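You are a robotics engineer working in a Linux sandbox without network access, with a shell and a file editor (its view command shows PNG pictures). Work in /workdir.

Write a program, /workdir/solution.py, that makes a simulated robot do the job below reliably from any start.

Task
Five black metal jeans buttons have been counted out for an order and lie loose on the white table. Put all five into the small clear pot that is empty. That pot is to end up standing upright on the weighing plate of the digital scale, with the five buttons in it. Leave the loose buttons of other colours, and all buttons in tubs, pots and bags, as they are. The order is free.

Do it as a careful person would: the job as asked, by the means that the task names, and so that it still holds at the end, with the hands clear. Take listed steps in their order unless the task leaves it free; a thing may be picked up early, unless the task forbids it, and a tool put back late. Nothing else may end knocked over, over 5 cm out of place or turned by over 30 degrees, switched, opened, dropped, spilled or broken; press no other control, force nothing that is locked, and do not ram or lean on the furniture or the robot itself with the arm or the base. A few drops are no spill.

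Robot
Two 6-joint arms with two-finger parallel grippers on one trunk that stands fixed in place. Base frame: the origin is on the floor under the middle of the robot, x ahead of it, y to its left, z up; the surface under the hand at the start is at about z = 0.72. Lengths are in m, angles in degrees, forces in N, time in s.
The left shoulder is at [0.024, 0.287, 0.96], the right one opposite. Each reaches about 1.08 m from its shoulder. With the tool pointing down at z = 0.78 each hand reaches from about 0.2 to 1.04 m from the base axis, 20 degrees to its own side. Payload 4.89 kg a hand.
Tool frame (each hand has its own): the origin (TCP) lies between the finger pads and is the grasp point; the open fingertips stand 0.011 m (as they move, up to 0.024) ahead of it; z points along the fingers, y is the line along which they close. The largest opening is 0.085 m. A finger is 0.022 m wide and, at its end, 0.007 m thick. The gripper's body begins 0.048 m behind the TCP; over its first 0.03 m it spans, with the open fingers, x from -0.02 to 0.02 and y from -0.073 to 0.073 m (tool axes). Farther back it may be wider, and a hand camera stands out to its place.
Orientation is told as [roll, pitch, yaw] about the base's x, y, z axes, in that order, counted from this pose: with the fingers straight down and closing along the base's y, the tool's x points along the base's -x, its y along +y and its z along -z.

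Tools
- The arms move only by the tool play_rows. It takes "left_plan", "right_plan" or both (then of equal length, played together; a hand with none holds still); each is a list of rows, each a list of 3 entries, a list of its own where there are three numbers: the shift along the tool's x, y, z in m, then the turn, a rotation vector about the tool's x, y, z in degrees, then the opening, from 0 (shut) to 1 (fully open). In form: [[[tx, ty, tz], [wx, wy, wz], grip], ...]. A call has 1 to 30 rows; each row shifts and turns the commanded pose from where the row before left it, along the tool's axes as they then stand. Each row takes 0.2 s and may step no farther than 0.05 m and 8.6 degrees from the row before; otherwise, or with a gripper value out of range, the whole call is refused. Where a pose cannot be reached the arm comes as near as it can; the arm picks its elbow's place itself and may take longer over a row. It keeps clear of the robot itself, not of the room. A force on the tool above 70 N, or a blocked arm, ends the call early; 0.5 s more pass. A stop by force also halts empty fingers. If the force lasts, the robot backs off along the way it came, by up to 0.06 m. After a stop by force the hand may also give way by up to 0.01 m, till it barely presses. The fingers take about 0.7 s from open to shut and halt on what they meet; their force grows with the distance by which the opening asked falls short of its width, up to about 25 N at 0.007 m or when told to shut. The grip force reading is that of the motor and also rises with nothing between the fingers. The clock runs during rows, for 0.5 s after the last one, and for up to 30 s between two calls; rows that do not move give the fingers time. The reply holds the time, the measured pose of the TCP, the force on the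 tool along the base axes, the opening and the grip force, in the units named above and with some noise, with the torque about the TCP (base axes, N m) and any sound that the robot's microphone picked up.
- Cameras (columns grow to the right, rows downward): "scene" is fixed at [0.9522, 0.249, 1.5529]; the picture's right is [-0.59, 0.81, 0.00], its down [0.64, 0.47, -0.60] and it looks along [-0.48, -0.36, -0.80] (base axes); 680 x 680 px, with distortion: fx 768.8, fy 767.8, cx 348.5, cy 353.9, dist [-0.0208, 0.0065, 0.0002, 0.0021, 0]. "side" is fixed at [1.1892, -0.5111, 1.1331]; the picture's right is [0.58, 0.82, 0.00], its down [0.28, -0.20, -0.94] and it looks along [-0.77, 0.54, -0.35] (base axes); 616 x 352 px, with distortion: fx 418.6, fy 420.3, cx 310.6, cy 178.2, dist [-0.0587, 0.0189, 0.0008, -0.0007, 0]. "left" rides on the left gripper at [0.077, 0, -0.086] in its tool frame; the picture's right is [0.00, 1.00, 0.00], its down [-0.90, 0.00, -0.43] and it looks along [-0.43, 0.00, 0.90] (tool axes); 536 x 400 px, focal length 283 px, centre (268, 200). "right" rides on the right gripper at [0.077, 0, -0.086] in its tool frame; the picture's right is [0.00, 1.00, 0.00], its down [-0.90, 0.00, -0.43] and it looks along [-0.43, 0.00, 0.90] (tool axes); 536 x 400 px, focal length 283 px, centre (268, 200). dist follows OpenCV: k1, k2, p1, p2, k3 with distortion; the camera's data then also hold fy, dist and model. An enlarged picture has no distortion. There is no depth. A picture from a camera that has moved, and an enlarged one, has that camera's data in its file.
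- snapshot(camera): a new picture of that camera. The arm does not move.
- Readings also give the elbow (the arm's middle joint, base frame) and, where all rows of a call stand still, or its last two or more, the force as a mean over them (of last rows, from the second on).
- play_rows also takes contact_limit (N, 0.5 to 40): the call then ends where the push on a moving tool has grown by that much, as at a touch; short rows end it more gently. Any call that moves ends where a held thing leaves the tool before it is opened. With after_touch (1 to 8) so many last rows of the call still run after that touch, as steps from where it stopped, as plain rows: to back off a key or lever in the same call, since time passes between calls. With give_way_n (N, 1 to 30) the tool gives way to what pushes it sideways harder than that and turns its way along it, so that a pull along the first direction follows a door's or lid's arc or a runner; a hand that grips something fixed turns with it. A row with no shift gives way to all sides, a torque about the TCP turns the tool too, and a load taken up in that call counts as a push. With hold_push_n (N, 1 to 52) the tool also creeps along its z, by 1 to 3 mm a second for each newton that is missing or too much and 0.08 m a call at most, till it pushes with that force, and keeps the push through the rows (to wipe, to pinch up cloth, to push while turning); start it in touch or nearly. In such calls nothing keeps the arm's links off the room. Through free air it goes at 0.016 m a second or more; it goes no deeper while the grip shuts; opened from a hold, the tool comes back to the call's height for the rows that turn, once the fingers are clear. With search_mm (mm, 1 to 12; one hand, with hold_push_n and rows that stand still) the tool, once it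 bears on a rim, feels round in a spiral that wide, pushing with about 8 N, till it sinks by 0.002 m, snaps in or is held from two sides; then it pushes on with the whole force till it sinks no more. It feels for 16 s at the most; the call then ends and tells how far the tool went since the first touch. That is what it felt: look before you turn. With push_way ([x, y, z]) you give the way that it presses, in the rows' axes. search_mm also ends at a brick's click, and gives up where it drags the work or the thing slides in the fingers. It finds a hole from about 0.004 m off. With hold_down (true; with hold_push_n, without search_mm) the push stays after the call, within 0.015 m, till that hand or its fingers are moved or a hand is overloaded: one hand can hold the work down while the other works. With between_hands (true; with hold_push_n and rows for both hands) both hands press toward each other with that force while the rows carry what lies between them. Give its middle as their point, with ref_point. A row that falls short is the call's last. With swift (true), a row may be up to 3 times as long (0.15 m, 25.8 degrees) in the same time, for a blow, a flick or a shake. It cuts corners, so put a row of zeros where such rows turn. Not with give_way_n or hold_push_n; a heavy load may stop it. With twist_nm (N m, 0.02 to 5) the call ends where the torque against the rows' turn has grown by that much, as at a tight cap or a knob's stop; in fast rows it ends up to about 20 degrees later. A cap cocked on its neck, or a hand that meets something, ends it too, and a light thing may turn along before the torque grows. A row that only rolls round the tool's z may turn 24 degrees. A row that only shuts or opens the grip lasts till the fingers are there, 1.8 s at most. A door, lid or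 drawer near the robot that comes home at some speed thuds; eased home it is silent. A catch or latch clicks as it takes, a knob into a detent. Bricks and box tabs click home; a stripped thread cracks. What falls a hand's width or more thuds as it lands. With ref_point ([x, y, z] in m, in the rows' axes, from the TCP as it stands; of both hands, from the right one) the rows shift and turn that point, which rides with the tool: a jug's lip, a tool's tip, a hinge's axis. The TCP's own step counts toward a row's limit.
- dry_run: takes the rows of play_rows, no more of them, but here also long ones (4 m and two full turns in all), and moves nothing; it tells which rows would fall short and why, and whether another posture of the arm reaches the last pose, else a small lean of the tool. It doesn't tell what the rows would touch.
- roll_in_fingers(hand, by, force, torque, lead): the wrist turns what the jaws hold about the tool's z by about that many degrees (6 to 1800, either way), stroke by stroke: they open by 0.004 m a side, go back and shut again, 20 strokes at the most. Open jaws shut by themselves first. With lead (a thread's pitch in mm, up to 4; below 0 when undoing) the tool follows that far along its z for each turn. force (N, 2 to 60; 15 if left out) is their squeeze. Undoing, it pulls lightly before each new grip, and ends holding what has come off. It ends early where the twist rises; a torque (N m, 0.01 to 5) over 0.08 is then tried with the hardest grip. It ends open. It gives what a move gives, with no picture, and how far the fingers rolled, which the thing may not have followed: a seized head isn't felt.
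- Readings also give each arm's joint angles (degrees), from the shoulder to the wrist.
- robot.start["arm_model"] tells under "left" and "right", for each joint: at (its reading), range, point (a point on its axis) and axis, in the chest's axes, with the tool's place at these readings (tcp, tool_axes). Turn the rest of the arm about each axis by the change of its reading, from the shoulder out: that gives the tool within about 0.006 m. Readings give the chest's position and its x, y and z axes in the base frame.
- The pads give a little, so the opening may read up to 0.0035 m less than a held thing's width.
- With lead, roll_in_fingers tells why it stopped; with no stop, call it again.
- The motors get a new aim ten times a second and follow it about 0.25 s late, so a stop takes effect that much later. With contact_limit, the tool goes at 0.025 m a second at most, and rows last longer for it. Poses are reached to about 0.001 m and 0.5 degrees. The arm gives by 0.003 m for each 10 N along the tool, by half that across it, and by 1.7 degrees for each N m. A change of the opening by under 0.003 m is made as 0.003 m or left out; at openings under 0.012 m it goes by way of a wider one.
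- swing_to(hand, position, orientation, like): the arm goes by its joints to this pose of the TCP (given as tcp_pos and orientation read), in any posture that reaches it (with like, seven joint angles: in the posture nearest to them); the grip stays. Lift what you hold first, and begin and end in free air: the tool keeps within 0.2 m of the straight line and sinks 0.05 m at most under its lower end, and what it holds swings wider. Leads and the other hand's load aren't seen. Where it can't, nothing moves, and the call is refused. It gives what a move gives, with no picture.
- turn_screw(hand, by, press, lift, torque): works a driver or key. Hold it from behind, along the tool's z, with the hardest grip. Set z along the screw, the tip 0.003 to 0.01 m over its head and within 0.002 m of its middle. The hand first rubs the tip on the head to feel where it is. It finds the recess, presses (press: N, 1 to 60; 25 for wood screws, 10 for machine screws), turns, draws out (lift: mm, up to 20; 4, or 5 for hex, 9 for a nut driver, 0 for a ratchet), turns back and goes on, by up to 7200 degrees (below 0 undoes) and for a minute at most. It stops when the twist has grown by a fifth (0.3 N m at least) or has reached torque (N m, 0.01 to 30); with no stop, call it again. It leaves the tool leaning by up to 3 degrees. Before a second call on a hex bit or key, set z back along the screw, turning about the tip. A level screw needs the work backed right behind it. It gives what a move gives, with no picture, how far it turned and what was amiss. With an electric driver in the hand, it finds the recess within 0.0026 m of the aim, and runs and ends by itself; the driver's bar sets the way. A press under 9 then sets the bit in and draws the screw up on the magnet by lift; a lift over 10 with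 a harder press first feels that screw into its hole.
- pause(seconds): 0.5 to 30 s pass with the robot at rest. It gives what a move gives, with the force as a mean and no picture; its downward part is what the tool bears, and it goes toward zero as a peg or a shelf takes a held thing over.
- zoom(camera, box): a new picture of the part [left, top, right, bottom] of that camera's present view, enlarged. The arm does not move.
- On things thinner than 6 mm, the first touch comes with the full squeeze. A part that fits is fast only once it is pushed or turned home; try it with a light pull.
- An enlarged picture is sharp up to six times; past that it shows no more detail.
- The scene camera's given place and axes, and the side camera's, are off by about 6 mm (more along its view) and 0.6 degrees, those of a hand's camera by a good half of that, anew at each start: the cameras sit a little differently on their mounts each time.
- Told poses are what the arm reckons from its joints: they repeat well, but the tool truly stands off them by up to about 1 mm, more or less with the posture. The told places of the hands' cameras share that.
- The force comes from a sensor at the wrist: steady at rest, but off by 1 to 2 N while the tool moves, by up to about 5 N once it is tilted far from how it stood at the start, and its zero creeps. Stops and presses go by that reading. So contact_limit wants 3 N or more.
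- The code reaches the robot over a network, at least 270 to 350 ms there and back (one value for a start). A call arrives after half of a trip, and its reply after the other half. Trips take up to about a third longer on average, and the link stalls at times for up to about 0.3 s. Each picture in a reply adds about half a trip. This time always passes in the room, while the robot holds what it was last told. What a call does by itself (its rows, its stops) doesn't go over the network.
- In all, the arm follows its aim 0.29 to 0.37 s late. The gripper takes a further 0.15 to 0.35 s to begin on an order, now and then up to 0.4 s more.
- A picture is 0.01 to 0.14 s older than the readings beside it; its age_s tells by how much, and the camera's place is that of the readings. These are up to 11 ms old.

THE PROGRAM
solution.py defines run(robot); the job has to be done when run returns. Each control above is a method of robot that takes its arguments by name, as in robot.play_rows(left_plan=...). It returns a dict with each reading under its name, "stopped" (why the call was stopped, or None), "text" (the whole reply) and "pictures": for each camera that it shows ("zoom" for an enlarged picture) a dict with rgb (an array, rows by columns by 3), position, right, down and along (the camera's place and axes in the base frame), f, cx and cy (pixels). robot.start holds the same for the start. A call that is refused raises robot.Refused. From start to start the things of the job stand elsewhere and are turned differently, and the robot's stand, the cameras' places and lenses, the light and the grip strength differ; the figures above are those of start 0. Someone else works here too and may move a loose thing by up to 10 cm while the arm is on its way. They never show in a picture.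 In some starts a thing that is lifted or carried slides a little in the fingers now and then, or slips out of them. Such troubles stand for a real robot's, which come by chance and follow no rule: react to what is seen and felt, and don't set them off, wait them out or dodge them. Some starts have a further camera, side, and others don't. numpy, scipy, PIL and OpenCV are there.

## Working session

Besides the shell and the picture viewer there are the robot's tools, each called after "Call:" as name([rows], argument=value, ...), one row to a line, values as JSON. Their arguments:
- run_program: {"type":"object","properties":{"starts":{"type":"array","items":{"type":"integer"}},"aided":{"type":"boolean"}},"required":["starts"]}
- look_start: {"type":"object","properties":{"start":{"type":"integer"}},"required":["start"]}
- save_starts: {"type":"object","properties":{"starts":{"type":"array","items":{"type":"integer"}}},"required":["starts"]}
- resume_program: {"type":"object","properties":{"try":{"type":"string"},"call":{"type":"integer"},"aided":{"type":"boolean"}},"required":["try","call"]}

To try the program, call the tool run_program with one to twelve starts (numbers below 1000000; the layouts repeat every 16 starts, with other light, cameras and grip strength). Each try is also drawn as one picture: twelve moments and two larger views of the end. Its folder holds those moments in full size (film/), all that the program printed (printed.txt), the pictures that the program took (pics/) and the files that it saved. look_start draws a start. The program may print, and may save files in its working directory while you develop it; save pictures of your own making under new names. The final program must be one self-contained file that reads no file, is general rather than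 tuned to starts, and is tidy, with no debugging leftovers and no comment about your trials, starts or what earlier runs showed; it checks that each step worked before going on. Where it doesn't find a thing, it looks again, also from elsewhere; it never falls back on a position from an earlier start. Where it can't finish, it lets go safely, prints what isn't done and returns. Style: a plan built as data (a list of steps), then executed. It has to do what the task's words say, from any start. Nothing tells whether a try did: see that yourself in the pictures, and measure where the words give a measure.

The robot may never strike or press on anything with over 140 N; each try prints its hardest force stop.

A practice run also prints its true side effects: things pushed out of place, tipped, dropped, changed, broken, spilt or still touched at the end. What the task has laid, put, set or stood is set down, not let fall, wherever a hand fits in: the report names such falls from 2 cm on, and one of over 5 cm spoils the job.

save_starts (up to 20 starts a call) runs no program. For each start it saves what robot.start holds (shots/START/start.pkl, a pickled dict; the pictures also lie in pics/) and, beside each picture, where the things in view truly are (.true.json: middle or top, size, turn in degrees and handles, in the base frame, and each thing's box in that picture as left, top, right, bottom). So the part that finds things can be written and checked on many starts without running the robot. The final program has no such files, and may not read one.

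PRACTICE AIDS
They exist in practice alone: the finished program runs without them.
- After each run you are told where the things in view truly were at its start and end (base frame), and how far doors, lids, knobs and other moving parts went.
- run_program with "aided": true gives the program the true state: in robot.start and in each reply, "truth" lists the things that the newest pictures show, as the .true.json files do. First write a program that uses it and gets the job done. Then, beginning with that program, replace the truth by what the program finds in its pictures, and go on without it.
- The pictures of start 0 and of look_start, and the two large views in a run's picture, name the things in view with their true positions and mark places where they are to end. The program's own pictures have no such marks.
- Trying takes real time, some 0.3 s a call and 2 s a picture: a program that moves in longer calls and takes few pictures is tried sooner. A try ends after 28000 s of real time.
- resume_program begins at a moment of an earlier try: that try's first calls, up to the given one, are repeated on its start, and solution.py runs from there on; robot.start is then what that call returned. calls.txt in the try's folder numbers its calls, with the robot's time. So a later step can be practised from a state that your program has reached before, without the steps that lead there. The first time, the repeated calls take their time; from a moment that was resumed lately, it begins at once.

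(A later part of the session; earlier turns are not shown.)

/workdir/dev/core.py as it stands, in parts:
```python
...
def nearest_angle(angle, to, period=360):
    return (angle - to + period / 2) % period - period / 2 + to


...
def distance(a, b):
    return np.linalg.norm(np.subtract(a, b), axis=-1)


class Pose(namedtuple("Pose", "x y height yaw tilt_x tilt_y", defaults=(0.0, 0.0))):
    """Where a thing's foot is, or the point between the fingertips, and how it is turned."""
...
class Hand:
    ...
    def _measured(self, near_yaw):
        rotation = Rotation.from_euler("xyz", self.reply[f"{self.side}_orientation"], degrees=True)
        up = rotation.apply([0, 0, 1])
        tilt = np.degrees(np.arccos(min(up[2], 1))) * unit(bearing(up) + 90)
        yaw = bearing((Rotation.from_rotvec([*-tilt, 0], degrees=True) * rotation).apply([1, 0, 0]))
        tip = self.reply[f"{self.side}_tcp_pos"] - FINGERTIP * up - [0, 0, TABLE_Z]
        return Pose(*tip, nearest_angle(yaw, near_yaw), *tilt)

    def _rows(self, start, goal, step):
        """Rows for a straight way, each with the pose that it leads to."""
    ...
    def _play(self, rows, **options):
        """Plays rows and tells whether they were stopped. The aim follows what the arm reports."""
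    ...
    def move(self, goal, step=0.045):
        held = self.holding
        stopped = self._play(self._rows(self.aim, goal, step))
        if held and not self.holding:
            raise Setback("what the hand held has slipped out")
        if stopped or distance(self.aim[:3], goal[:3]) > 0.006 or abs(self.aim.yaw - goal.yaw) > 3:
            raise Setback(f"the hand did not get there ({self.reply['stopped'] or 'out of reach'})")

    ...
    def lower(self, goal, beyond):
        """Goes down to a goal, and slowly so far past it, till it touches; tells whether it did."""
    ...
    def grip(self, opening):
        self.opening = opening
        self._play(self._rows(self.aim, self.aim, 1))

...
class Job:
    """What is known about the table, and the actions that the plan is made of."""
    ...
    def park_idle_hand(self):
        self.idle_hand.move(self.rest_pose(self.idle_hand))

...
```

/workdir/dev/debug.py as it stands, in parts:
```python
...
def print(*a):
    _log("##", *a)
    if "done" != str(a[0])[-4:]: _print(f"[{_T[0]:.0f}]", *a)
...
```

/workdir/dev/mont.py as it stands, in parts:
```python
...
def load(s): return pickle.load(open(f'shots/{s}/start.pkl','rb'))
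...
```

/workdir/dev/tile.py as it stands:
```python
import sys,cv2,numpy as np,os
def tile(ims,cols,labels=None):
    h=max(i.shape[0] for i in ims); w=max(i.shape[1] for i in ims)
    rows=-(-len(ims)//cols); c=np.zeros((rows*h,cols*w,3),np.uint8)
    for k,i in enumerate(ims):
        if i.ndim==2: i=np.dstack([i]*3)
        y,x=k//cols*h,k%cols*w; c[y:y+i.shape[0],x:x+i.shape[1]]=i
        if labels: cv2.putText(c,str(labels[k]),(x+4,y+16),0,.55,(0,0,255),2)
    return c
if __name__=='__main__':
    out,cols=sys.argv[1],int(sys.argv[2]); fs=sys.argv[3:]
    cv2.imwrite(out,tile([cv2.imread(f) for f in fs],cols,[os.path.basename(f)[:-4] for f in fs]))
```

Call:
run_program(starts=[3,8], aided=true)

```text
start 3: the program ran to its end; ended at 286 s after 199 calls; force stops 0; side effects: none; picture: runs/010_start3/film.png
truly, at the start (base frame, m): 17 mm jeans button middle [0.531, -0.139, 0.724], turned 24.0 degrees; weighing pot middle [0.657, -0.051, 0.742], turned 106.0 degrees; 17 mm jeans button middle [0.589, 0.14, 0.724], turned -29.0 degrees; 17 mm jeans button middle [0.52, 0.032, 0.724], turned -141.0 degrees; 17 mm jeans button middle [0.552, 0.093, 0.724], turned -32.0 degrees; 17 mm jeans button middle [0.47, -0.049, 0.724], turned -24.0 degrees; digital scale pan top [0.847, 0.052, 0.738], turned 86.0 degrees; 14 mm shank button middle [0.727, -0.401, 0.743], turned -45.0 degrees; 17 mm bronze jeans button middle [0.737, -0.361, 0.739], turned -36.0 degrees; 17 mm jeans button middle [0.741, -0.387, 0.742], turned 170.0 degrees; 14 mm shank button middle [0.736, -0.375, 0.738], turned -57.0 degrees; 14 mm shank button middle [0.749, -0.369, 0.741], turned -63.0 degrees; 17 mm jeans button middle [0.729, -0.391, 0.737], turned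 156.0 degrees; 14 mm shank button middle [0.743, -0.419, 0.744], turned -85.0 degrees; big button tub middle [0.786, -0.33, 0.764], turned 89.0 degrees; 14 mm shank button middle [0.758, -0.374, 0.739], turned 73.0 degrees
truly, at the end (base frame, m): 17 mm jeans button middle [0.572, -0.143, 0.724], turned 26.0 degrees; weighing pot middle [0.657, -0.051, 0.742], turned 106.0 degrees; 17 mm jeans button middle [0.589, 0.14, 0.724], turned -29.0 degrees; 17 mm jeans button middle [0.52, 0.032, 0.724], turned -141.0 degrees; 17 mm jeans button middle [0.552, 0.093, 0.724], turned -32.0 degrees; 17 mm jeans button middle [0.47, -0.049, 0.724], turned -24.0 degrees; digital scale pan top [0.847, 0.052, 0.738], turned 86.0 degrees; folded cloth middle [0.588, -0.288, 0.722], its own corners [[0.712, -0.406, 0.721], [0.712, -0.163, 0.721], [0.646, -0.162, 0.722], [0.637, -0.414, 0.721]], 61% lying open; 14 mm shank button middle [0.79, -0.104, 0.723], turned 172.0 degrees; 13 mm shank button middle [0.7, 0.04, 0.723], turned 140.0 degrees; 14 mm shank button middle [0.736, -0.306, 0.727], turned -129.0 degrees; 17 mm jeans button middle [0.73, -0.319, 0.73], turned 29.0 degrees; 14 mm shank button middle [0.738, -0.323, 0.726], turned 162.0 degrees; 14 mm shank button middle [0.725, -0.337, 0.73], turned -75.0 degrees; 20 mm bronze jeans button middle [0.757, -0.314, 0.728], turned -31.0 degrees; 14 mm shank button middle [0.735, -0.336, 0.728], turned 173.0 degrees
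0.0042 0 0.0059 0.0059
0.0042 0.003 0.0059 0.0059
0.005 0 0.0059 0.0059
0.005 0.003 0.0059 0.0059
0.0042 0 0.0059 0.0059
0.0042 0.003 0.0059 0.0059
0.005 0 0.0059 0.0059
0.005 0.003 0.0059 0.0059
(0.0042, 0) 5.9/1.8/29 5.9/1.6/29 5.9/1.7/28 5.9/0.8/28 5.9/1.7/28 5.6/0.5/28 5.9/0.6/28 5.9/1.3/28 5.9/0.1/28 5.6/0.4/28
(0.0042, 0.003) 5.9/0.4/28 5.9/0.1/12 5.9/0.4/28 5.9/1.0/11 5.9/0.5/28 5.9/2.6/11 5.9/0.1/11 5.9/1.9/11 5.6/0.5/11 5.9/0.6/28
(0.005, 0) 5.9/0.7/28 5.9/0.4/28 5.9/0.7/29 5.6/1.0/28 5.6/0.2/28 5.9/0.0/28 5.6/0.4/29 5.6/0.4/28 5.9/0.2/28 5.9/0.4/27
(0.005, 0.003) 5.9/0.1/28 5.9/0.5/11 5.6/2.6/28 5.9/1.0/11 5.9/0.2/28 5.9/0.1/28 5.9/0.7/11 5.6/1.0/28 5.6/1.0/11 5.6/0.6/11

start 8: the program ran to its end; ended at 299 s after 199 calls; force stops 0; side effects: none; picture: runs/010_start8/film.png
truly, at the start (base frame, m): 17 mm jeans button middle [0.595, 0.044, 0.724], turned 38.0 degrees; weighing pot middle [0.473, -0.007, 0.742], turned 97.0 degrees; 17 mm jeans button middle [0.477, -0.094, 0.724], turned -147.0 degrees; 17 mm jeans button middle [0.549, 0.13, 0.724], turned 11.0 degrees; 17 mm jeans button middle [0.663, 0.089, 0.724], turned -147.0 degrees; 17 mm jeans button middle [0.554, 0.021, 0.724], turned -172.0 degrees; digital scale pan top [0.797, 0.051, 0.738], turned 86.0 degrees; small parcel middle [0.64, 0.17, 0.737], turned 94.0 degrees; marker cap middle [0.615, 0.31, 0.73], turned 80.0 degrees; marker pen middle [0.664, 0.303, 0.729], turned 80.0 degrees; sorting pot middle [0.755, 0.225, 0.742], turned 84.0 degrees; folded cloth middle [0.537, -0.288, 0.722], its own corners [[0.662, -0.406, 0.721], [0.662, -0.163, 0.721], [0.596, -0.162, 0.722], [0.586, -0.414, 0.721]], 61% lying open; 20 mm bronze jeans button middle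 [0.737, 0.236, 0.727], turned -98.0 degrees; 20 mm bronze jeans button middle [0.737, 0.214, 0.727], turned -150.0 degrees; 20 mm bronze jeans button middle [0.755, 0.225, 0.727], turned 104.0 degrees; 20 mm bronze jeans button middle [0.773, 0.236, 0.727], turned 12.0 degrees
truly, at the end (base frame, m): 17 mm jeans button middle [0.595, 0.044, 0.724], turned 38.0 degrees; weighing pot middle [0.473, -0.007, 0.742], turned 97.0 degrees; 17 mm jeans button middle [0.482, -0.093, 0.724], turned -128.0 degrees; 17 mm jeans button middle [0.549, 0.13, 0.724], turned 11.0 degrees; 17 mm jeans button middle [0.663, 0.089, 0.724], turned -147.0 degrees; 17 mm jeans button middle [0.554, 0.021, 0.724], turned -172.0 degrees; digital scale pan top [0.797, 0.051, 0.738], turned 86.0 degrees; folded cloth middle [0.537, -0.288, 0.722], its own corners [[0.662, -0.406, 0.721], [0.662, -0.163, 0.721], [0.596, -0.162, 0.722], [0.586, -0.414, 0.721]], 61% lying open; 13 mm shank button middle [0.65, 0.04, 0.723], turned 140.0 degrees; 14 mm shank button middle [0.74, -0.105, 0.723], turned 172.0 degrees; 14 mm shank button middle [0.686, -0.306, 0.727], turned -129.0 degrees; 17 mm jeans button middle [0.68, -0.32, 0.73], turned 29.0 degrees; small parcel middle [0.64, 0.17, 0.737], turned 94.0 degrees; 14 mm shank button middle [0.688, -0.323, 0.726], turned 162.0 degrees; 14 mm shank button middle [0.675, -0.337, 0.73], turned -76.0 degrees; 20 mm bronze jeans button middle [0.707, -0.315, 0.728], turned -31.0 degrees
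0.0042 0 0.0059 0.0059
0.0042 0.003 0.0059 0.0059
0.005 0 0.0059 0.0059
0.005 0.003 0.0057 0.0057
0.0042 0 0.0059 0.0059
0.0042 0.003 0.0057 0.0057
0.005 0 0.0059 0.0059
0.005 0.003 0.0057 0.0057
(0.0042, 0) 5.9/0.5/44 5.9/0.2/43 5.9/0.3/43 5.9/0.2/42 5.7/2.8/44 5.7/0.5/44 5.9/0.2/43 5.9/0.2/43 5.9/0.3/43 5.9/0.6/43
(0.0042, 0.003) 5.9/0.0/44 5.7/-0.2/43 5.9/-0.1/44 5.9/0.1/43 5.9/0.0/43 5.9/2.9/43 5.9/0.4/43 5.9/-0.3/43 5.9/0.0/43 5.9/-0.1/43
(0.005, 0) 5.9/0.4/43 5.9/0.0/42 5.7/0.7/43 5.7/0.4/43 5.7/0.3/43 5.7/0.7/43 5.7/-0.2/43 5.9/0.1/43 5.9/0.6/43 5.7/-0.2/43
(0.005, 0.003) 5.7/-0.4/42 5.7/-0.2/43 5.7/0.3/43 5.7/2.5/42 5.9/0.2/43 5.9/0.1/43 5.7/-0.2/43 5.9/0.1/43 5.9/0.6/44 5.7/0.0/43
```

```bash
cd /workdir; ls runs/010_start3/pics | grep -i zoom | grep png | head -20; python3 - <<'E'
import glob,cv2,sys
sys.path.insert(0,'dev')
from tile import tile
fs=sorted(glob.glob('runs/010_start3/pics/*zoom*.png'))[:4]+sorted(glob.glob('runs/010_start8/pics/*zoom*.png'))[:4]
ims=[cv2.resize(cv2.imread(f),(400,300)) for f in fs]
import numpy as np
cv2.imwrite('view/a.png',np.uint8(255*(tile(ims,4)/255.)**.5))
E
```

```text
024_zoom.png
033_zoom.png
042_zoom.png
050_zoom.png
059_zoom.png
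067_zoom.png
076_zoom.png
085_zoom.png
```

View /workdir/view/a.png

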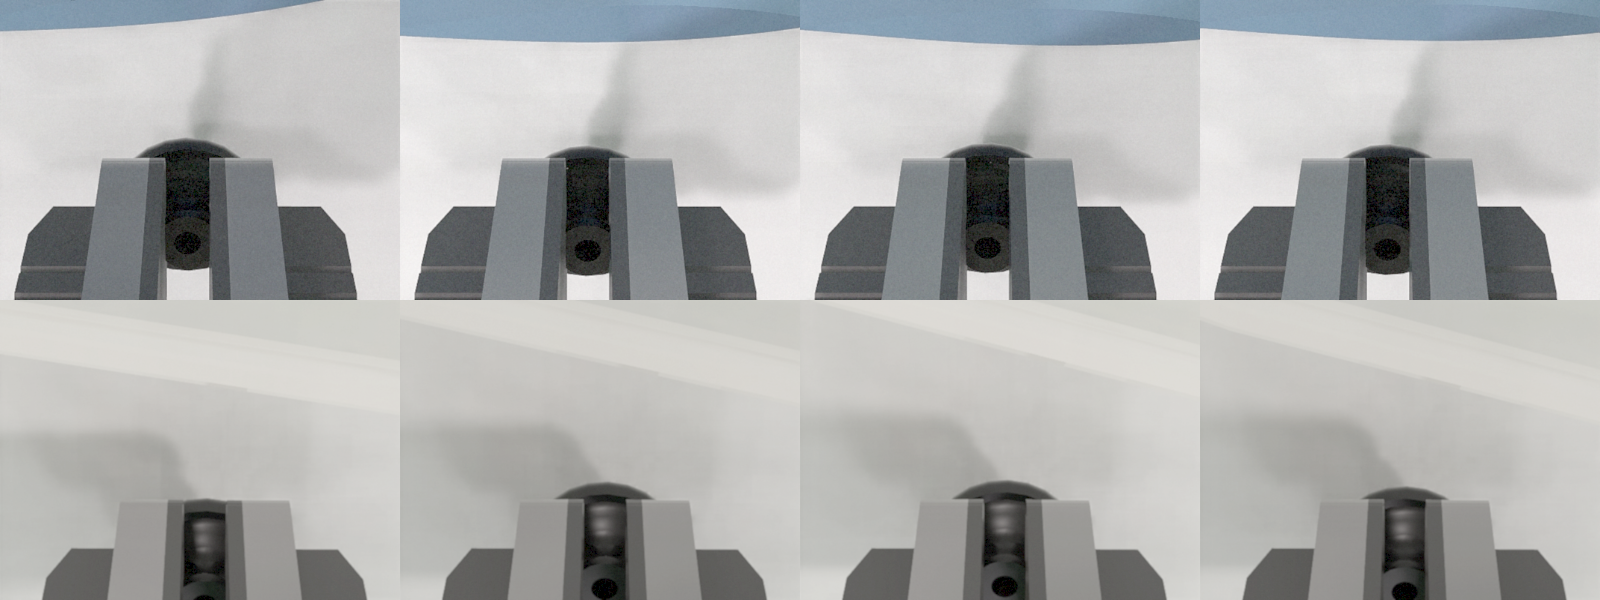

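```bash
cd /workdir; cat > solution.py <<'E'
import numpy as np
def show(r, tag):
    T = [t for t in r.get("truth", []) if t["name"] == "17 mm jeans button"]
    p = np.array(r["right_tcp_pos"])
    t = min(T, key=lambda t: np.linalg.norm(np.array(t["centre"]) - p)) if T else None
    print(tag, r["right_tcp_pos"], r["right_grip_width"], r["right_grasp_force"], r["right_contact_force"], r["stopped"], t and {k: t[k] for k in t if k not in ("name", "box", "boxes")})
def run(robot):
    print(list(robot.start))
    show(robot.start, "start")
    r = robot.play_rows(right_plan=[[[0, 0, 0], [0, 0, 0], 0]])
    show(r, "shut")
    robot.zoom(camera="right", box=[188, 170, 348, 290])
E
```

```text
(no output)
```

Call:
resume_program(try="runs/008_start3", call=62, aided=true)

```text
start 3: the program ran to its end; ended at 110 s after 2 calls; force stops 1, the hardest at 70 N; side effects: none; picture: runs/011_start3/film.png
truly, at the start (base frame, m): 17 mm jeans button middle [0.531, -0.139, 0.724], turned 24.0 degrees; weighing pot middle [0.657, -0.051, 0.742], turned 106.0 degrees; 17 mm jeans button middle [0.589, 0.14, 0.724], turned -29.0 degrees; 17 mm jeans button middle [0.52, 0.032, 0.724], turned -141.0 degrees; 17 mm jeans button middle [0.552, 0.093, 0.724], turned -32.0 degrees; 17 mm jeans button middle [0.47, -0.049, 0.724], turned -24.0 degrees; digital scale pan top [0.847, 0.052, 0.738], turned 86.0 degrees; 14 mm shank button middle [0.727, -0.401, 0.743], turned -45.0 degrees; 17 mm bronze jeans button middle [0.737, -0.361, 0.739], turned -36.0 degrees; 17 mm jeans button middle [0.741, -0.387, 0.742], turned 170.0 degrees; 14 mm shank button middle [0.736, -0.375, 0.738], turned -57.0 degrees; 14 mm shank button middle [0.749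, -0.369, 0.741], turned -63.0 degrees; 17 mm jeans button middle [0.729, -0.391, 0.737], turned 156.0 degrees; 14 mm shank button middle [0.743, -0.419, 0.744], turned -85.0 degrees; big button tub middle [0.786, -0.33, 0.764], turned 89.0 degrees; 14 mm shank button middle [0.758, -0.374, 0.739], turned 73.0 degrees
truly, at the end (base frame, m): 17 mm jeans button middle [0.639, -0.067, 0.727], turned -45.0 degrees; weighing pot middle [0.657, -0.051, 0.742], turned 106.0 degrees; 17 mm jeans button middle [0.589, 0.14, 0.724], turned -29.0 degrees; 17 mm jeans button middle [0.632, -0.046, 0.727], turned -142.0 degrees; 17 mm jeans button middle [0.681, -0.055, 0.727], turned -44.0 degrees; 17 mm jeans button middle [0.473, -0.06, 0.724], turned -47.0 degrees; digital scale pan top [0.847, 0.052, 0.738], turned 86.0 degrees; 13 mm shank button middle [0.7, 0.04, 0.723], turned 140.0 degrees; folded cloth middle [0.588, -0.288, 0.722], its own corners [[0.712, -0.406, 0.721], [0.712, -0.163, 0.721], [0.646, -0.162, 0.722], [0.637, -0.414, 0.721]], 61% lying open; small parcel middle [0.69, 0.17, 0.737], turned 94.0 degrees; 14 mm shank button middle [0.79, -0.104, 0.723], turned 172.0 degrees; big tub lid middle [0.538, 0.29, 0.725], turned 90.0 degrees; packing slip middle [0.67, 0.395, 0.72], its own corners [[0.707, 0.343, 0.72], [0.707, 0.447, 0.72], [0.633, 0.447, 0.72], [0.633, 0.343, 0.72]], 100% lying open; pot lid middle [0.305, 0.27, 0.725], turned 90.0 degrees; marker cap middle [0.665, 0.31, 0.73], turned 80.0 degrees; 14 mm shank button middle [0.736, -0.306, 0.727], turned -129.0 degrees
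truly, parts that move: digital scale tare button slides from 0 (shut) to 2 (open) mm: -0 at the start, -0 to -0 on the way, -0 at the end
['stopped', 'text', 't', 'left_tcp_pos', 'left_orientation', 'left_contact_force', 'left_moment', 'left_grip_width', 'left_grasp_force', 'left_joint angles', 'left_elbow', 'right_tcp_pos', 'right_orientation', 'right_contact_force', 'right_moment', 'right_grip_width', 'right_grasp_force', 'right_joint angles', 'right_elbow', "right joints allow a turn about the tool's z of", 'chest position', 'chest axes', 'truth', 'pictures', 'arm_model']
start [0.4685, -0.0494, 0.7478] 0.0241 0.0 [-0.1, 0.8, 0.0] None {'centre': [0.47, -0.049, 0.724], 'size': [0.017, 0.016, 0.008], 'yaw': -24.0, 'tilt': 0, 'foot_top_z': [0.72, 0.728]}
shut [0.4684, -0.0496, 0.7484] 0.0 24.3 [0.3, 0.1, 0.1] stopped in row 1 (right hand): the force on the tool passed its limit at 70 N (the readings are from after the stop); the commanded pose is now the measured one {'centre': [0.473, -0.06, 0.724], 'size': [0.017, 0.016, 0.008], 'yaw': -47.0, 'tilt': 0, 'foot_top_z': [0.72, 0.728]}
```

```bash
cd /workdir; cat > dev/show.py <<'E'
import numpy as np
def show(r, tag):
    T = [t for t in r.get("truth", []) if t["name"] == "17 mm jeans button"]
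    p = np.array(r["right_tcp_pos"])
    t = min(T, key=lambda t: np.linalg.norm(np.array(t["centre"]) - p)) if T else None
    print(tag, r["right_tcp_pos"], r["right_grip_width"], r["right_grasp_force"], r["right_contact_force"], (r["stopped"] or "")[30:90], t and [t[k] for k in ("centre","yaw","tilt")])
def go(robot, rows, tag, **o):
    r = robot.play_rows(right_plan=[[[0, dy, dz], [0, 0, 0], w / 85] for dy, dz, w in rows], **o); show(r, tag); return r
E
cat dev/show.py > solution.py; cat >> solution.py <<'E'
def run(robot):
    for w in (18, 14.5, 11, 7.5, 4, 0):
        go(robot, [(0, 0, w)], w)
    for k in range(6):
        go(robot, [(0, 0, 24)], "open")
        go(robot, [(0, 0, 0)], "shut")
E
```

```text
(no output)
```

Call:
resume_program(try="runs/008_start3", call=62, aided=true)

```text
start 3: the program ran to its end; ended at 138 s after 18 calls; force stops 0; side effects: none; picture: runs/012_start3/film.png
truly, at the start (base frame, m): 17 mm jeans button middle [0.531, -0.139, 0.724], turned 24.0 degrees; weighing pot middle [0.657, -0.051, 0.742], turned 106.0 degrees; 17 mm jeans button middle [0.589, 0.14, 0.724], turned -29.0 degrees; 17 mm jeans button middle [0.52, 0.032, 0.724], turned -141.0 degrees; 17 mm jeans button middle [0.552, 0.093, 0.724], turned -32.0 degrees; 17 mm jeans button middle [0.47, -0.049, 0.724], turned -24.0 degrees; digital scale pan top [0.847, 0.052, 0.738], turned 86.0 degrees; 14 mm shank button middle [0.727, -0.401, 0.743], turned -45.0 degrees; 17 mm bronze jeans button middle [0.737, -0.361, 0.739], turned -36.0 degrees; 17 mm jeans button middle [0.741, -0.387, 0.742], turned 170.0 degrees; 14 mm shank button middle [0.736, -0.375, 0.738], turned -57.0 degrees; 14 mm shank button middle [0.749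, -0.369, 0.741], turned -63.0 degrees; 17 mm jeans button middle [0.729, -0.391, 0.737], turned 156.0 degrees; 14 mm shank button middle [0.743, -0.419, 0.744], turned -85.0 degrees; big button tub middle [0.786, -0.33, 0.764], turned 89.0 degrees; 14 mm shank button middle [0.758, -0.374, 0.739], turned 73.0 degrees
truly, at the end (base frame, m): 17 mm jeans button middle [0.639, -0.067, 0.727], turned -45.0 degrees; weighing pot middle [0.657, -0.051, 0.742], turned 106.0 degrees; 17 mm jeans button middle [0.589, 0.14, 0.724], turned -29.0 degrees; 17 mm jeans button middle [0.632, -0.046, 0.727], turned -142.0 degrees; 17 mm jeans button middle [0.681, -0.055, 0.727], turned -44.0 degrees; 17 mm jeans button middle [0.471, -0.047, 0.724], turned -46.0 degrees; digital scale pan top [0.847, 0.052, 0.738], turned 86.0 degrees; 13 mm shank button middle [0.7, 0.04, 0.723], turned 140.0 degrees; folded cloth middle [0.588, -0.288, 0.722], its own corners [[0.712, -0.406, 0.721], [0.712, -0.163, 0.721], [0.646, -0.162, 0.722], [0.637, -0.414, 0.721]], 61% lying open; small parcel middle [0.69, 0.17, 0.737], turned 94.0 degrees; 14 mm shank button middle [0.79, -0.104, 0.723], turned 172.0 degrees; big tub lid middle [0.538, 0.29, 0.725], turned 90.0 degrees; pot lid middle [0.305, 0.27, 0.725], turned 90.0 degrees; packing slip middle [0.67, 0.395, 0.72], its own corners [[0.707, 0.343, 0.72], [0.707, 0.447, 0.72], [0.633, 0.447, 0.72], [0.633, 0.343, 0.72]], 100% lying open; marker cap middle [0.665, 0.31, 0.73], turned 80.0 degrees; 14 mm shank button middle [0.736, -0.306, 0.727], turned -129.0 degrees
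18 [0.4685, -0.0494, 0.7478] 0.0179 0.0 [0.1, 0.7, -0.3]  [[0.47, -0.049, 0.724], -24.0, 0]
14.5 [0.4685, -0.0494, 0.7478] 0.0148 0.1 [0.1, 0.7, -0.1]  [[0.47, -0.049, 0.724], -24.0, 0]
11 [0.4685, -0.0494, 0.7477] 0.0109 0.0 [0.1, 0.8, 0.0]  [[0.47, -0.049, 0.724], -24.0, 0]
7.5 [0.4685, -0.0494, 0.7477] 0.0073 0.0 [-0.2, 0.7, 0.1]  [[0.47, -0.049, 0.724], -24.0, 0]
4 [0.4685, -0.0494, 0.7478] 0.0064 27.0 [-0.2, 0.5, 0.0]  [[0.47, -0.049, 0.724], -24.0, 0]
0 [0.4685, -0.0494, 0.7478] 0.0064 27.9 [0.0, 0.8, 0.0]  [[0.47, -0.049, 0.724], -24.0, 0]
open [0.4685, -0.0494, 0.7477] 0.0241 0.1 [-0.1, 0.8, 0.2]  [[0.47, -0.049, 0.724], -25.0, 0]
shut [0.4689, -0.0485, 0.7516] 0.0 19.9 [-0.5, 0.8, 8.8]  [[0.47, -0.047, 0.724], -49.0, 0]
open [0.4689, -0.0485, 0.7518] 0.0241 0.1 [0.0, 0.3, -0.1]  [[0.47, -0.046, 0.724], -49.0, 0]
shut [0.4689, -0.0485, 0.7519] 0.0 20.2 [0.0, 0.1, 0.4]  [[0.47, -0.048, 0.724], -49.0, 0]
open [0.4689, -0.0485, 0.7519] 0.0241 0.0 [-0.2, 0.7, 0.2]  [[0.47, -0.048, 0.724], -49.0, 0]
shut [0.4689, -0.0485, 0.7519] 0.0 24.3 [-0.3, 0.7, 0.4]  [[0.47, -0.048, 0.724], -49.0, 0]
open [0.4689, -0.0485, 0.7519] 0.0241 0.1 [-0.3, 0.9, 0.4]  [[0.471, -0.05, 0.724], -48.0, 0]
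shut [0.4689, -0.0485, 0.7519] 0.0 23.9 [-0.2, 1.1, 0.1]  [[0.471, -0.048, 0.724], -48.0, 0]
open [0.4689, -0.0485, 0.7519] 0.0241 0.1 [-0.1, 0.7, 0.2]  [[0.471, -0.05, 0.724], -48.0, 0]
shut [0.4689, -0.0485, 0.7519] 0.0 24.6 [0.1, 0.9, 0.3]  [[0.471, -0.048, 0.724], -47.0, 0]
open [0.4689, -0.0485, 0.7519] 0.0241 0.0 [0.0, 0.7, 0.1]  [[0.471, -0.05, 0.724], -47.0, 0]
shut [0.4689, -0.0485, 0.7519] 0.0 24.4 [0.0, 0.8, 0.0]  [[0.471, -0.047, 0.724], -46.0, 0]
```

```bash
cd /workdir; cat dev/show.py > solution.py; cat >> solution.py <<'E'
def run(robot):
    for k, dy in enumerate((0, 0, 0, 0.001, -0.002, 0.002, -0.001, 0)):
        r = go(robot, [(0, 0, 8), (0, 0, 0)], "shut 8,0")
        t = r["t"]
        r = robot.play_rows(right_plan=[[[0, 0, 0], [0, 0, 0], 24 / 85], [[0, dy, 0], [0, 0, 0], 24 / 85]])
    print(t, r["t"])
    for k, dy in enumerate((0, 0.002, -0.002, 0)):
        r = go(robot, [(0, 0, 10.5), (0, 0, 7), (0, 0, 0)], "shut 10.5,7,0"); t = r["t"]
        r = robot.play_rows(right_plan=[[[0, 0, 0], [0, 0, 0], 24 / 85], [[0, dy, 0], [0, 0, 0], 24 / 85]])
        print(t, r["t"])
E
```

```text
(no output)
```

Call:
resume_program(try="runs/008_start3", call=62, aided=true)

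```text
start 3: the program ran to its end; ended at 155 s after 24 calls; force stops 0; side effects: none; picture: runs/013_start3/film.png
truly, at the start (base frame, m): 17 mm jeans button middle [0.531, -0.139, 0.724], turned 24.0 degrees; weighing pot middle [0.657, -0.051, 0.742], turned 106.0 degrees; 17 mm jeans button middle [0.589, 0.14, 0.724], turned -29.0 degrees; 17 mm jeans button middle [0.52, 0.032, 0.724], turned -141.0 degrees; 17 mm jeans button middle [0.552, 0.093, 0.724], turned -32.0 degrees; 17 mm jeans button middle [0.47, -0.049, 0.724], turned -24.0 degrees; digital scale pan top [0.847, 0.052, 0.738], turned 86.0 degrees; 14 mm shank button middle [0.727, -0.401, 0.743], turned -45.0 degrees; 17 mm bronze jeans button middle [0.737, -0.361, 0.739], turned -36.0 degrees; 17 mm jeans button middle [0.741, -0.387, 0.742], turned 170.0 degrees; 14 mm shank button middle [0.736, -0.375, 0.738], turned -57.0 degrees; 14 mm shank button middle [0.749, -0.369, 0.741], turned -63.0 degrees; 17 mm jeans button middle [0.729, -0.391, 0.737], turned 156.0 degrees; 14 mm shank button middle [0.743, -0.419, 0.744], turned -85.0 degrees; big button tub middle [0.786, -0.33, 0.764], turned 89.0 degrees; 14 mm shank button middle [0.758, -0.374, 0.739], turned 73.0 degrees
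truly, at the end (base frame, m): 17 mm jeans button middle [0.639, -0.067, 0.727], turned -45.0 degrees; weighing pot middle [0.657, -0.051, 0.742], turned 106.0 degrees; 17 mm jeans button middle [0.589, 0.14, 0.724], turned -29.0 degrees; 17 mm jeans button middle [0.632, -0.046, 0.727], turned -142.0 degrees; 17 mm jeans button middle [0.681, -0.055, 0.727], turned -44.0 degrees; 17 mm jeans button middle [0.469, -0.048, 0.724], turned -44.0 degrees; digital scale pan top [0.847, 0.052, 0.738], turned 86.0 degrees; 13 mm shank button middle [0.7, 0.04, 0.723], turned 140.0 degrees; folded cloth middle [0.588, -0.288, 0.722], its own corners [[0.712, -0.406, 0.721], [0.712, -0.163, 0.721], [0.646, -0.162, 0.722], [0.637, -0.414, 0.721]], 61% lying open; small parcel middle [0.69, 0.17, 0.737], turned 94.0 degrees; 14 mm shank button middle [0.79, -0.104, 0.723], turned 172.0 degrees; big tub lid middle [0.538, 0.29, 0.725], turned 90.0 degrees; pot lid middle [0.305, 0.27, 0.725], turned 90.0 degrees; packing slip middle [0.67, 0.395, 0.72], its own corners [[0.707, 0.343, 0.72], [0.707, 0.447, 0.72], [0.633, 0.447, 0.72], [0.633, 0.343, 0.72]], 100% lying open; marker cap middle [0.665, 0.31, 0.73], turned 80.0 degrees; 14 mm shank button middle [0.736, -0.306, 0.727], turned -129.0 degrees
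shut 8,0 [0.4685, -0.0494, 0.7482] 0.0059 28.5 [0.1, 0.2, 1.4]  [[0.47, -0.049, 0.724], -46.0, 0]
shut 8,0 [0.4677, -0.0488, 0.7481] 0.0059 28.3 [0.5, 0.5, 0.3]  [[0.469, -0.048, 0.724], -41.0, 0]
shut 8,0 [0.4677, -0.0488, 0.7481] 0.0059 28.1 [0.3, 0.4, 0.3]  [[0.469, -0.048, 0.724], -46.0, 1]
shut 8,0 [0.4677, -0.0488, 0.7481] 0.0059 28.2 [0.4, 0.3, 0.2]  [[0.469, -0.048, 0.724], -46.0, 1]
shut 8,0 [0.4678, -0.0488, 0.7476] 0.0059 28.3 [0.3, 0.1, 2.0]  [[0.469, -0.048, 0.724], -45.0, 0]
shut 8,0 [0.4677, -0.0502, 0.7477] 0.0059 27.7 [0.0, 0.5, 0.9]  [[0.469, -0.05, 0.724], -45.0, 0]
shut 8,0 [0.4678, -0.0489, 0.7479] 0.0059 28.0 [-0.1, 0.4, 0.6]  [[0.469, -0.048, 0.724], -44.0, 0]
shut 8,0 [0.4678, -0.0489, 0.7479] 0.0056 28.2 [-0.2, 0.5, 0.7]  [[0.469, -0.048, 0.724], -44.0, 1]
136.4 138.3
shut 10.5,7,0 [0.4678, -0.0489, 0.7479] 0.0056 28.4 [0.0, 0.4, 0.6]  [[0.469, -0.048, 0.724], -44.0, 0]
140.8 142.6
shut 10.5,7,0 [0.4678, -0.0489, 0.7479] 0.0056 28.1 [0.1, 0.5, 0.5]  [[0.469, -0.048, 0.724], -44.0, 0]
144.9 146.6
shut 10.5,7,0 [0.4678, -0.0472, 0.7479] 0.0056 28.5 [0.0, 0.3, 0.3]  [[0.468, -0.047, 0.724], -44.0, 0]
148.9 150.9
shut 10.5,7,0 [0.4679, -0.0486, 0.7479] 0.0056 28.5 [-0.2, 0.3, 0.0]  [[0.469, -0.048, 0.724], -44.0, 0]
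153.2 154.9
```

```bash
cd /workdir; cat > dev/exp3.py <<'E'

def _run(robot):
    job = Job(robot); h = job.hand; rng = np.random.default_rng(int(abs(h.aim.y) * 1e4))
    job.park_idle_hand()
    def button(xy):
        return min((t for t in h.reply["truth"] if t["name"] == "17 mm jeans button"), key=lambda t: distance(t["centre"][:2], xy))
    xy = np.array(button([0.5, 0.08])["centre"][:2])
    h.opening = 0.024
    g = Pose(*xy, 0, 30); h.move(g._replace(height=0.06)); h.lower(g, 0.004); table = h.aim.height
    h.move(g._replace(height=0.012)); robot.snapshot(camera="right")
    out = {}
    for k in range(14):
        for height, asks in ((0.0042, (0,)), (0.0042, (7.5, 4)), (0.0042, (4,)), (0.005, (7.5, 4)), (0.0045, (8.2, 5))):
            b = button(xy); xy = np.array(b["centre"][:2])
            rel = rng.uniform(12, 30) * rng.choice([-1, 1])
            p = Pose(*(xy + rng.uniform(-0.0012, 0.0012, 2)), table + height, nearest_angle(b["yaw"] + rel, 30, 60))
            h.opening = 0.024
            rows = h._rows(h.aim, p._replace(height=0.011), 0.02) + h._rows(p._replace(height=0.011), p, 0.02)
            h._play(rows); z0 = h._measured(0).height
            h._play([([[0, 0, 0], [0, 0, 0], a / 85], h.aim) for a in asks]); c = button(xy)
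            out.setdefault((height, asks), []).append((rel, h.width * 1000, h.reply["right_grasp_force"], h.reply["right_contact_force"][2], (h._measured(0).height - z0) * 1000, nearest_angle(c["yaw"] - b["yaw"], 0), c["tilt"], bool(h.reply["stopped"])))
            h.grip(0.024)
    _pickle.dump(out, open("out.pkl", "wb"))
E
cat dev/core.py dev/debug.py dev/exp3.py > solution.py
```

```text
(no output)
```

Call:
run_program(starts=[3,5,7], aided=true)

```text
start 3: the program ran to its end; ended at 400 s after 215 calls; force stops 0; side effects: none; picture: runs/014_start3/film.png
truly, at the start (base frame, m): 17 mm jeans button middle [0.531, -0.139, 0.724], turned 24.0 degrees; weighing pot middle [0.657, -0.051, 0.742], turned 106.0 degrees; 17 mm jeans button middle [0.589, 0.14, 0.724], turned -29.0 degrees; 17 mm jeans button middle [0.52, 0.032, 0.724], turned -141.0 degrees; 17 mm jeans button middle [0.552, 0.093, 0.724], turned -32.0 degrees; 17 mm jeans button middle [0.47, -0.049, 0.724], turned -24.0 degrees; digital scale pan top [0.847, 0.052, 0.738], turned 86.0 degrees; 14 mm shank button middle [0.727, -0.401, 0.743], turned -45.0 degrees; 17 mm bronze jeans button middle [0.737, -0.361, 0.739], turned -36.0 degrees; 17 mm jeans button middle [0.741, -0.387, 0.742], turned 170.0 degrees; 14 mm shank button middle [0.736, -0.375, 0.738], turned -57.0 degrees; 14 mm shank button middle [0.749, -0.369, 0.741], turned -63.0 degrees; 17 mm jeans button middle [0.729, -0.391, 0.737], turned 156.0 degrees; 14 mm shank button middle [0.743, -0.419, 0.744], turned -85.0 degrees; big button tub middle [0.786, -0.33, 0.764], turned 89.0 degrees; 14 mm shank button middle [0.758, -0.374, 0.739], turned 73.0 degrees
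truly, at the end (base frame, m): 17 mm jeans button middle [0.531, -0.139, 0.724], turned 24.0 degrees; weighing pot middle [0.657, -0.051, 0.742], turned 106.0 degrees; 17 mm jeans button middle [0.589, 0.14, 0.724], turned -29.0 degrees; 17 mm jeans button middle [0.523, 0.035, 0.724], turned 105.0 degrees; 17 mm jeans button middle [0.552, 0.093, 0.724], turned -32.0 degrees; 17 mm jeans button middle [0.47, -0.049, 0.724], turned -24.0 degrees; digital scale pan top [0.847, 0.052, 0.738], turned 86.0 degrees; 13 mm shank button middle [0.7, 0.04, 0.723], turned 140.0 degrees; small parcel middle [0.69, 0.17, 0.737], turned 94.0 degrees; big tub lid middle [0.538, 0.29, 0.725], turned 90.0 degrees; 14 mm shank button middle [0.79, -0.104, 0.723], turned 172.0 degrees; marker cap middle [0.665, 0.31, 0.73], turned 80.0 degrees; 20 mm bronze jeans button middle [0.787, 0.214, 0.727], turned -150.0 degrees; pot lid middle [0.305, 0.27, 0.725], turned 90.0 degrees; 20 mm bronze jeans button middle [0.787, 0.236, 0.727], turned -98.0 degrees; folded cloth middle [0.588, -0.288, 0.722], its own corners [[0.712, -0.406, 0.721], [0.712, -0.163, 0.721], [0.646, -0.162, 0.722], [0.637, -0.414, 0.721]], 61% lying open

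start 5: the program ran to its end; ended at 411 s after 215 calls; force stops 0; side effects: none; picture: runs/014_start5/film.png
truly, at the start (base frame, m): 17 mm jeans button middle [0.656, -0.154, 0.724], turned 143.0 degrees; weighing pot middle [0.495, -0.186, 0.742], turned -90.0 degrees; 17 mm jeans button middle [0.472, 0.007, 0.724], turned 66.0 degrees; 17 mm jeans button middle [0.607, -0.048, 0.724], turned -18.0 degrees; 17 mm jeans button middle [0.416, -0.164, 0.724], turned 64.0 degrees; 17 mm jeans button middle [0.538, 0.029, 0.724], turned 177.0 degrees; digital scale pan top [0.797, -0.048, 0.738], turned 86.0 degrees; small parcel middle [0.64, 0.07, 0.737], turned 94.0 degrees; big tub lid middle [0.488, 0.19, 0.725], turned 90.0 degrees; folded cloth middle [0.538, -0.388, 0.722], its own corners [[0.662, -0.506, 0.721], [0.662, -0.263, 0.721], [0.596, -0.262, 0.722], [0.587, -0.514, 0.721]], 61% lying open; marker cap middle [0.615, 0.21, 0.73], turned 80.0 degrees; marker pen middle [0.664, 0.203, 0.729], turned 80.0 degrees; 17 mm jeans button middle [0.68, -0.419, 0.73], turned 29.0 degrees; 14 mm shank button middle [0.686, -0.406, 0.727], turned -129.0 degrees; 14 mm shank button middle [0.675, -0.437, 0.73], turned -75.0 degrees; 20 mm copper jeans button middle [0.692, -0.437, 0.733], turned -21.0 degrees
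truly, at the end (base frame, m): 17 mm jeans button middle [0.656, -0.154, 0.724], turned 143.0 degrees; weighing pot middle [0.495, -0.186, 0.742], turned -90.0 degrees; 17 mm jeans button middle [0.472, 0.007, 0.724], turned 66.0 degrees; 17 mm jeans button middle [0.607, -0.048, 0.724], turned -18.0 degrees; 17 mm jeans button middle [0.416, -0.164, 0.724], turned 64.0 degrees; 17 mm jeans button middle [0.534, 0.036, 0.724], turned -60.0 degrees; digital scale pan top [0.797, -0.048, 0.738], turned 86.0 degrees; small parcel middle [0.64, 0.07, 0.737], turned 94.0 degrees; 13 mm shank button middle [0.65, -0.06, 0.723], turned 140.0 degrees; big tub lid middle [0.488, 0.19, 0.725], turned 90.0 degrees; marker cap middle [0.615, 0.21, 0.73], turned 80.0 degrees; marker pen middle [0.664, 0.203, 0.729], turned 80.0 degrees; 20 mm bronze jeans button middle [0.737, 0.114, 0.727], turned -150.0 degrees; 20 mm bronze jeans button middle [0.737, 0.136, 0.727], turned -98.0 degrees; sorting pot middle [0.755, 0.125, 0.742], turned 84.0 degrees; 20 mm bronze jeans button middle [0.755, 0.125, 0.727], turned 104.0 degrees

start 7: the program ran to its end; ended at 413 s after 215 calls; force stops 0; side effects: none; picture: runs/014_start7/film.png
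truly, at the start (base frame, m): 17 mm jeans button middle [0.514, 0.076, 0.724], turned -138.0 degrees; weighing pot middle [0.653, -0.088, 0.742], turned -87.0 degrees; 17 mm jeans button middle [0.531, 0.119, 0.724], turned 63.0 degrees; 17 mm jeans button middle [0.564, -0.131, 0.724], turned 5.0 degrees; 17 mm jeans button middle [0.742, -0.086, 0.724], turned 28.0 degrees; 17 mm jeans button middle [0.621, 0.075, 0.724], turned -112.0 degrees; digital scale pan top [0.897, 0.051, 0.738], turned 86.0 degrees; big tub lid middle [0.588, 0.29, 0.725], turned 90.0 degrees; marker cap middle [0.715, 0.31, 0.73], turned 80.0 degrees; folded cloth middle [0.637, -0.288, 0.722], its own corners [[0.762, -0.406, 0.721], [0.762, -0.163, 0.721], [0.696, -0.162, 0.722], [0.686, -0.414, 0.721]], 61% lying open; small parcel middle [0.74, 0.17, 0.737], turned 94.0 degrees; marker pen middle [0.764, 0.303, 0.729], turned 80.0 degrees; packing slip middle [0.72, 0.395, 0.72], its own corners [[0.757, 0.343, 0.72], [0.757, 0.447, 0.72], [0.683, 0.447, 0.72], [0.683, 0.343, 0.72]], 100% lying open; 20 mm bronze jeans button middle [0.837, 0.236, 0.727], turned -98.0 degrees; pot lid middle [0.355, 0.27, 0.725], turned 90.0 degrees; 20 mm bronze jeans button middle [0.837, 0.214, 0.727], turned -150.0 degrees
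truly, at the end (base frame, m): 17 mm jeans button middle [0.511, 0.082, 0.724], turned 15.0 degrees; weighing pot middle [0.653, -0.088, 0.742], turned -87.0 degrees; 17 mm jeans button middle [0.531, 0.119, 0.724], turned 63.0 degrees; 17 mm jeans button middle [0.564, -0.131, 0.724], turned 5.0 degrees; 17 mm jeans button middle [0.742, -0.086, 0.724], turned 28.0 degrees; 17 mm jeans button middle [0.621, 0.075, 0.724], turned -112.0 degrees; digital scale pan top [0.897, 0.051, 0.738], turned 86.0 degrees; big tub lid middle [0.588, 0.29, 0.725], turned 90.0 degrees; 13 mm shank button middle [0.75, 0.04, 0.723], turned 140.0 degrees; pot lid middle [0.355, 0.27, 0.725], turned 90.0 degrees; small parcel middle [0.74, 0.17, 0.737], turned 94.0 degrees; marker cap middle [0.715, 0.31, 0.73], turned 80.0 degrees; marker pen middle [0.764, 0.303, 0.729], turned 80.0 degrees; 20 mm bronze jeans button middle [0.837, 0.214, 0.727], turned -150.0 degrees; 20 mm bronze jeans button middle [0.837, 0.236, 0.727], turned -98.0 degrees; sorting pot middle [0.855, 0.225, 0.742], turned 84.0 degrees
```

```bash
cd /workdir; cat > dev/st.py <<'E'
import pickle,glob,sys,numpy as np
D={}
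for f in sorted(glob.glob(f'runs/{sys.argv[1]}_*/out.pkl')):
    for k,v in pickle.load(open(f,'rb')).items(): D.setdefault(k,[]).extend(v)
for k,v in D.items():
    a=np.array(v,float)
    print(k,len(a),'lost',(a[:,1]<2).sum(),'stops',a[:,7].sum(),'turned',(abs(a[:,5])>5).sum(),'tilt',(a[:,6]>0).sum(),'gf',np.percentile(a[:,2],[0,25,50,100]).round(),'F',np.sort(a[:,3])[-4:],'dz',np.sort(a[:,4])[-6:].round(1))
E
python3 dev/st.py 014
```

```text
(0.0042, (0,)) 42 lost 0 stops 0.0 turned 16 tilt 24 gf [20. 21. 29. 32.] F [2.1 2.1 2.2 2.9] dz [0.4 0.4 0.5 0.5 1.1 1.7]
(0.0042, (7.5, 4)) 42 lost 0 stops 0.0 turned 14 tilt 18 gf [ 4.  5.  6. 21.] F [1.6 1.7 1.9 1.9] dz [0.4 0.5 0.6 0.6 0.7 0.7]
(0.0042, (4,)) 42 lost 0 stops 0.0 turned 15 tilt 16 gf [ 4.  6.  6. 21.] F [1.4 1.5 1.7 1.8] dz [0.3 0.3 0.4 0.4 0.5 0.6]
(0.005, (7.5, 4)) 42 lost 0 stops 0.0 turned 10 tilt 10 gf [ 4.  5.  6. 30.] F [0.8 0.8 1.  2.2] dz [0.2 0.2 0.2 0.2 0.3 0.3]
(0.0045, (8.2, 5)) 42 lost 0 stops 0.0 turned 15 tilt 17 gf [ 0.  5.  6. 28.] F [1.  1.  1.  1.8] dz [0.2 0.3 0.3 0.3 0.3 0.3]
```

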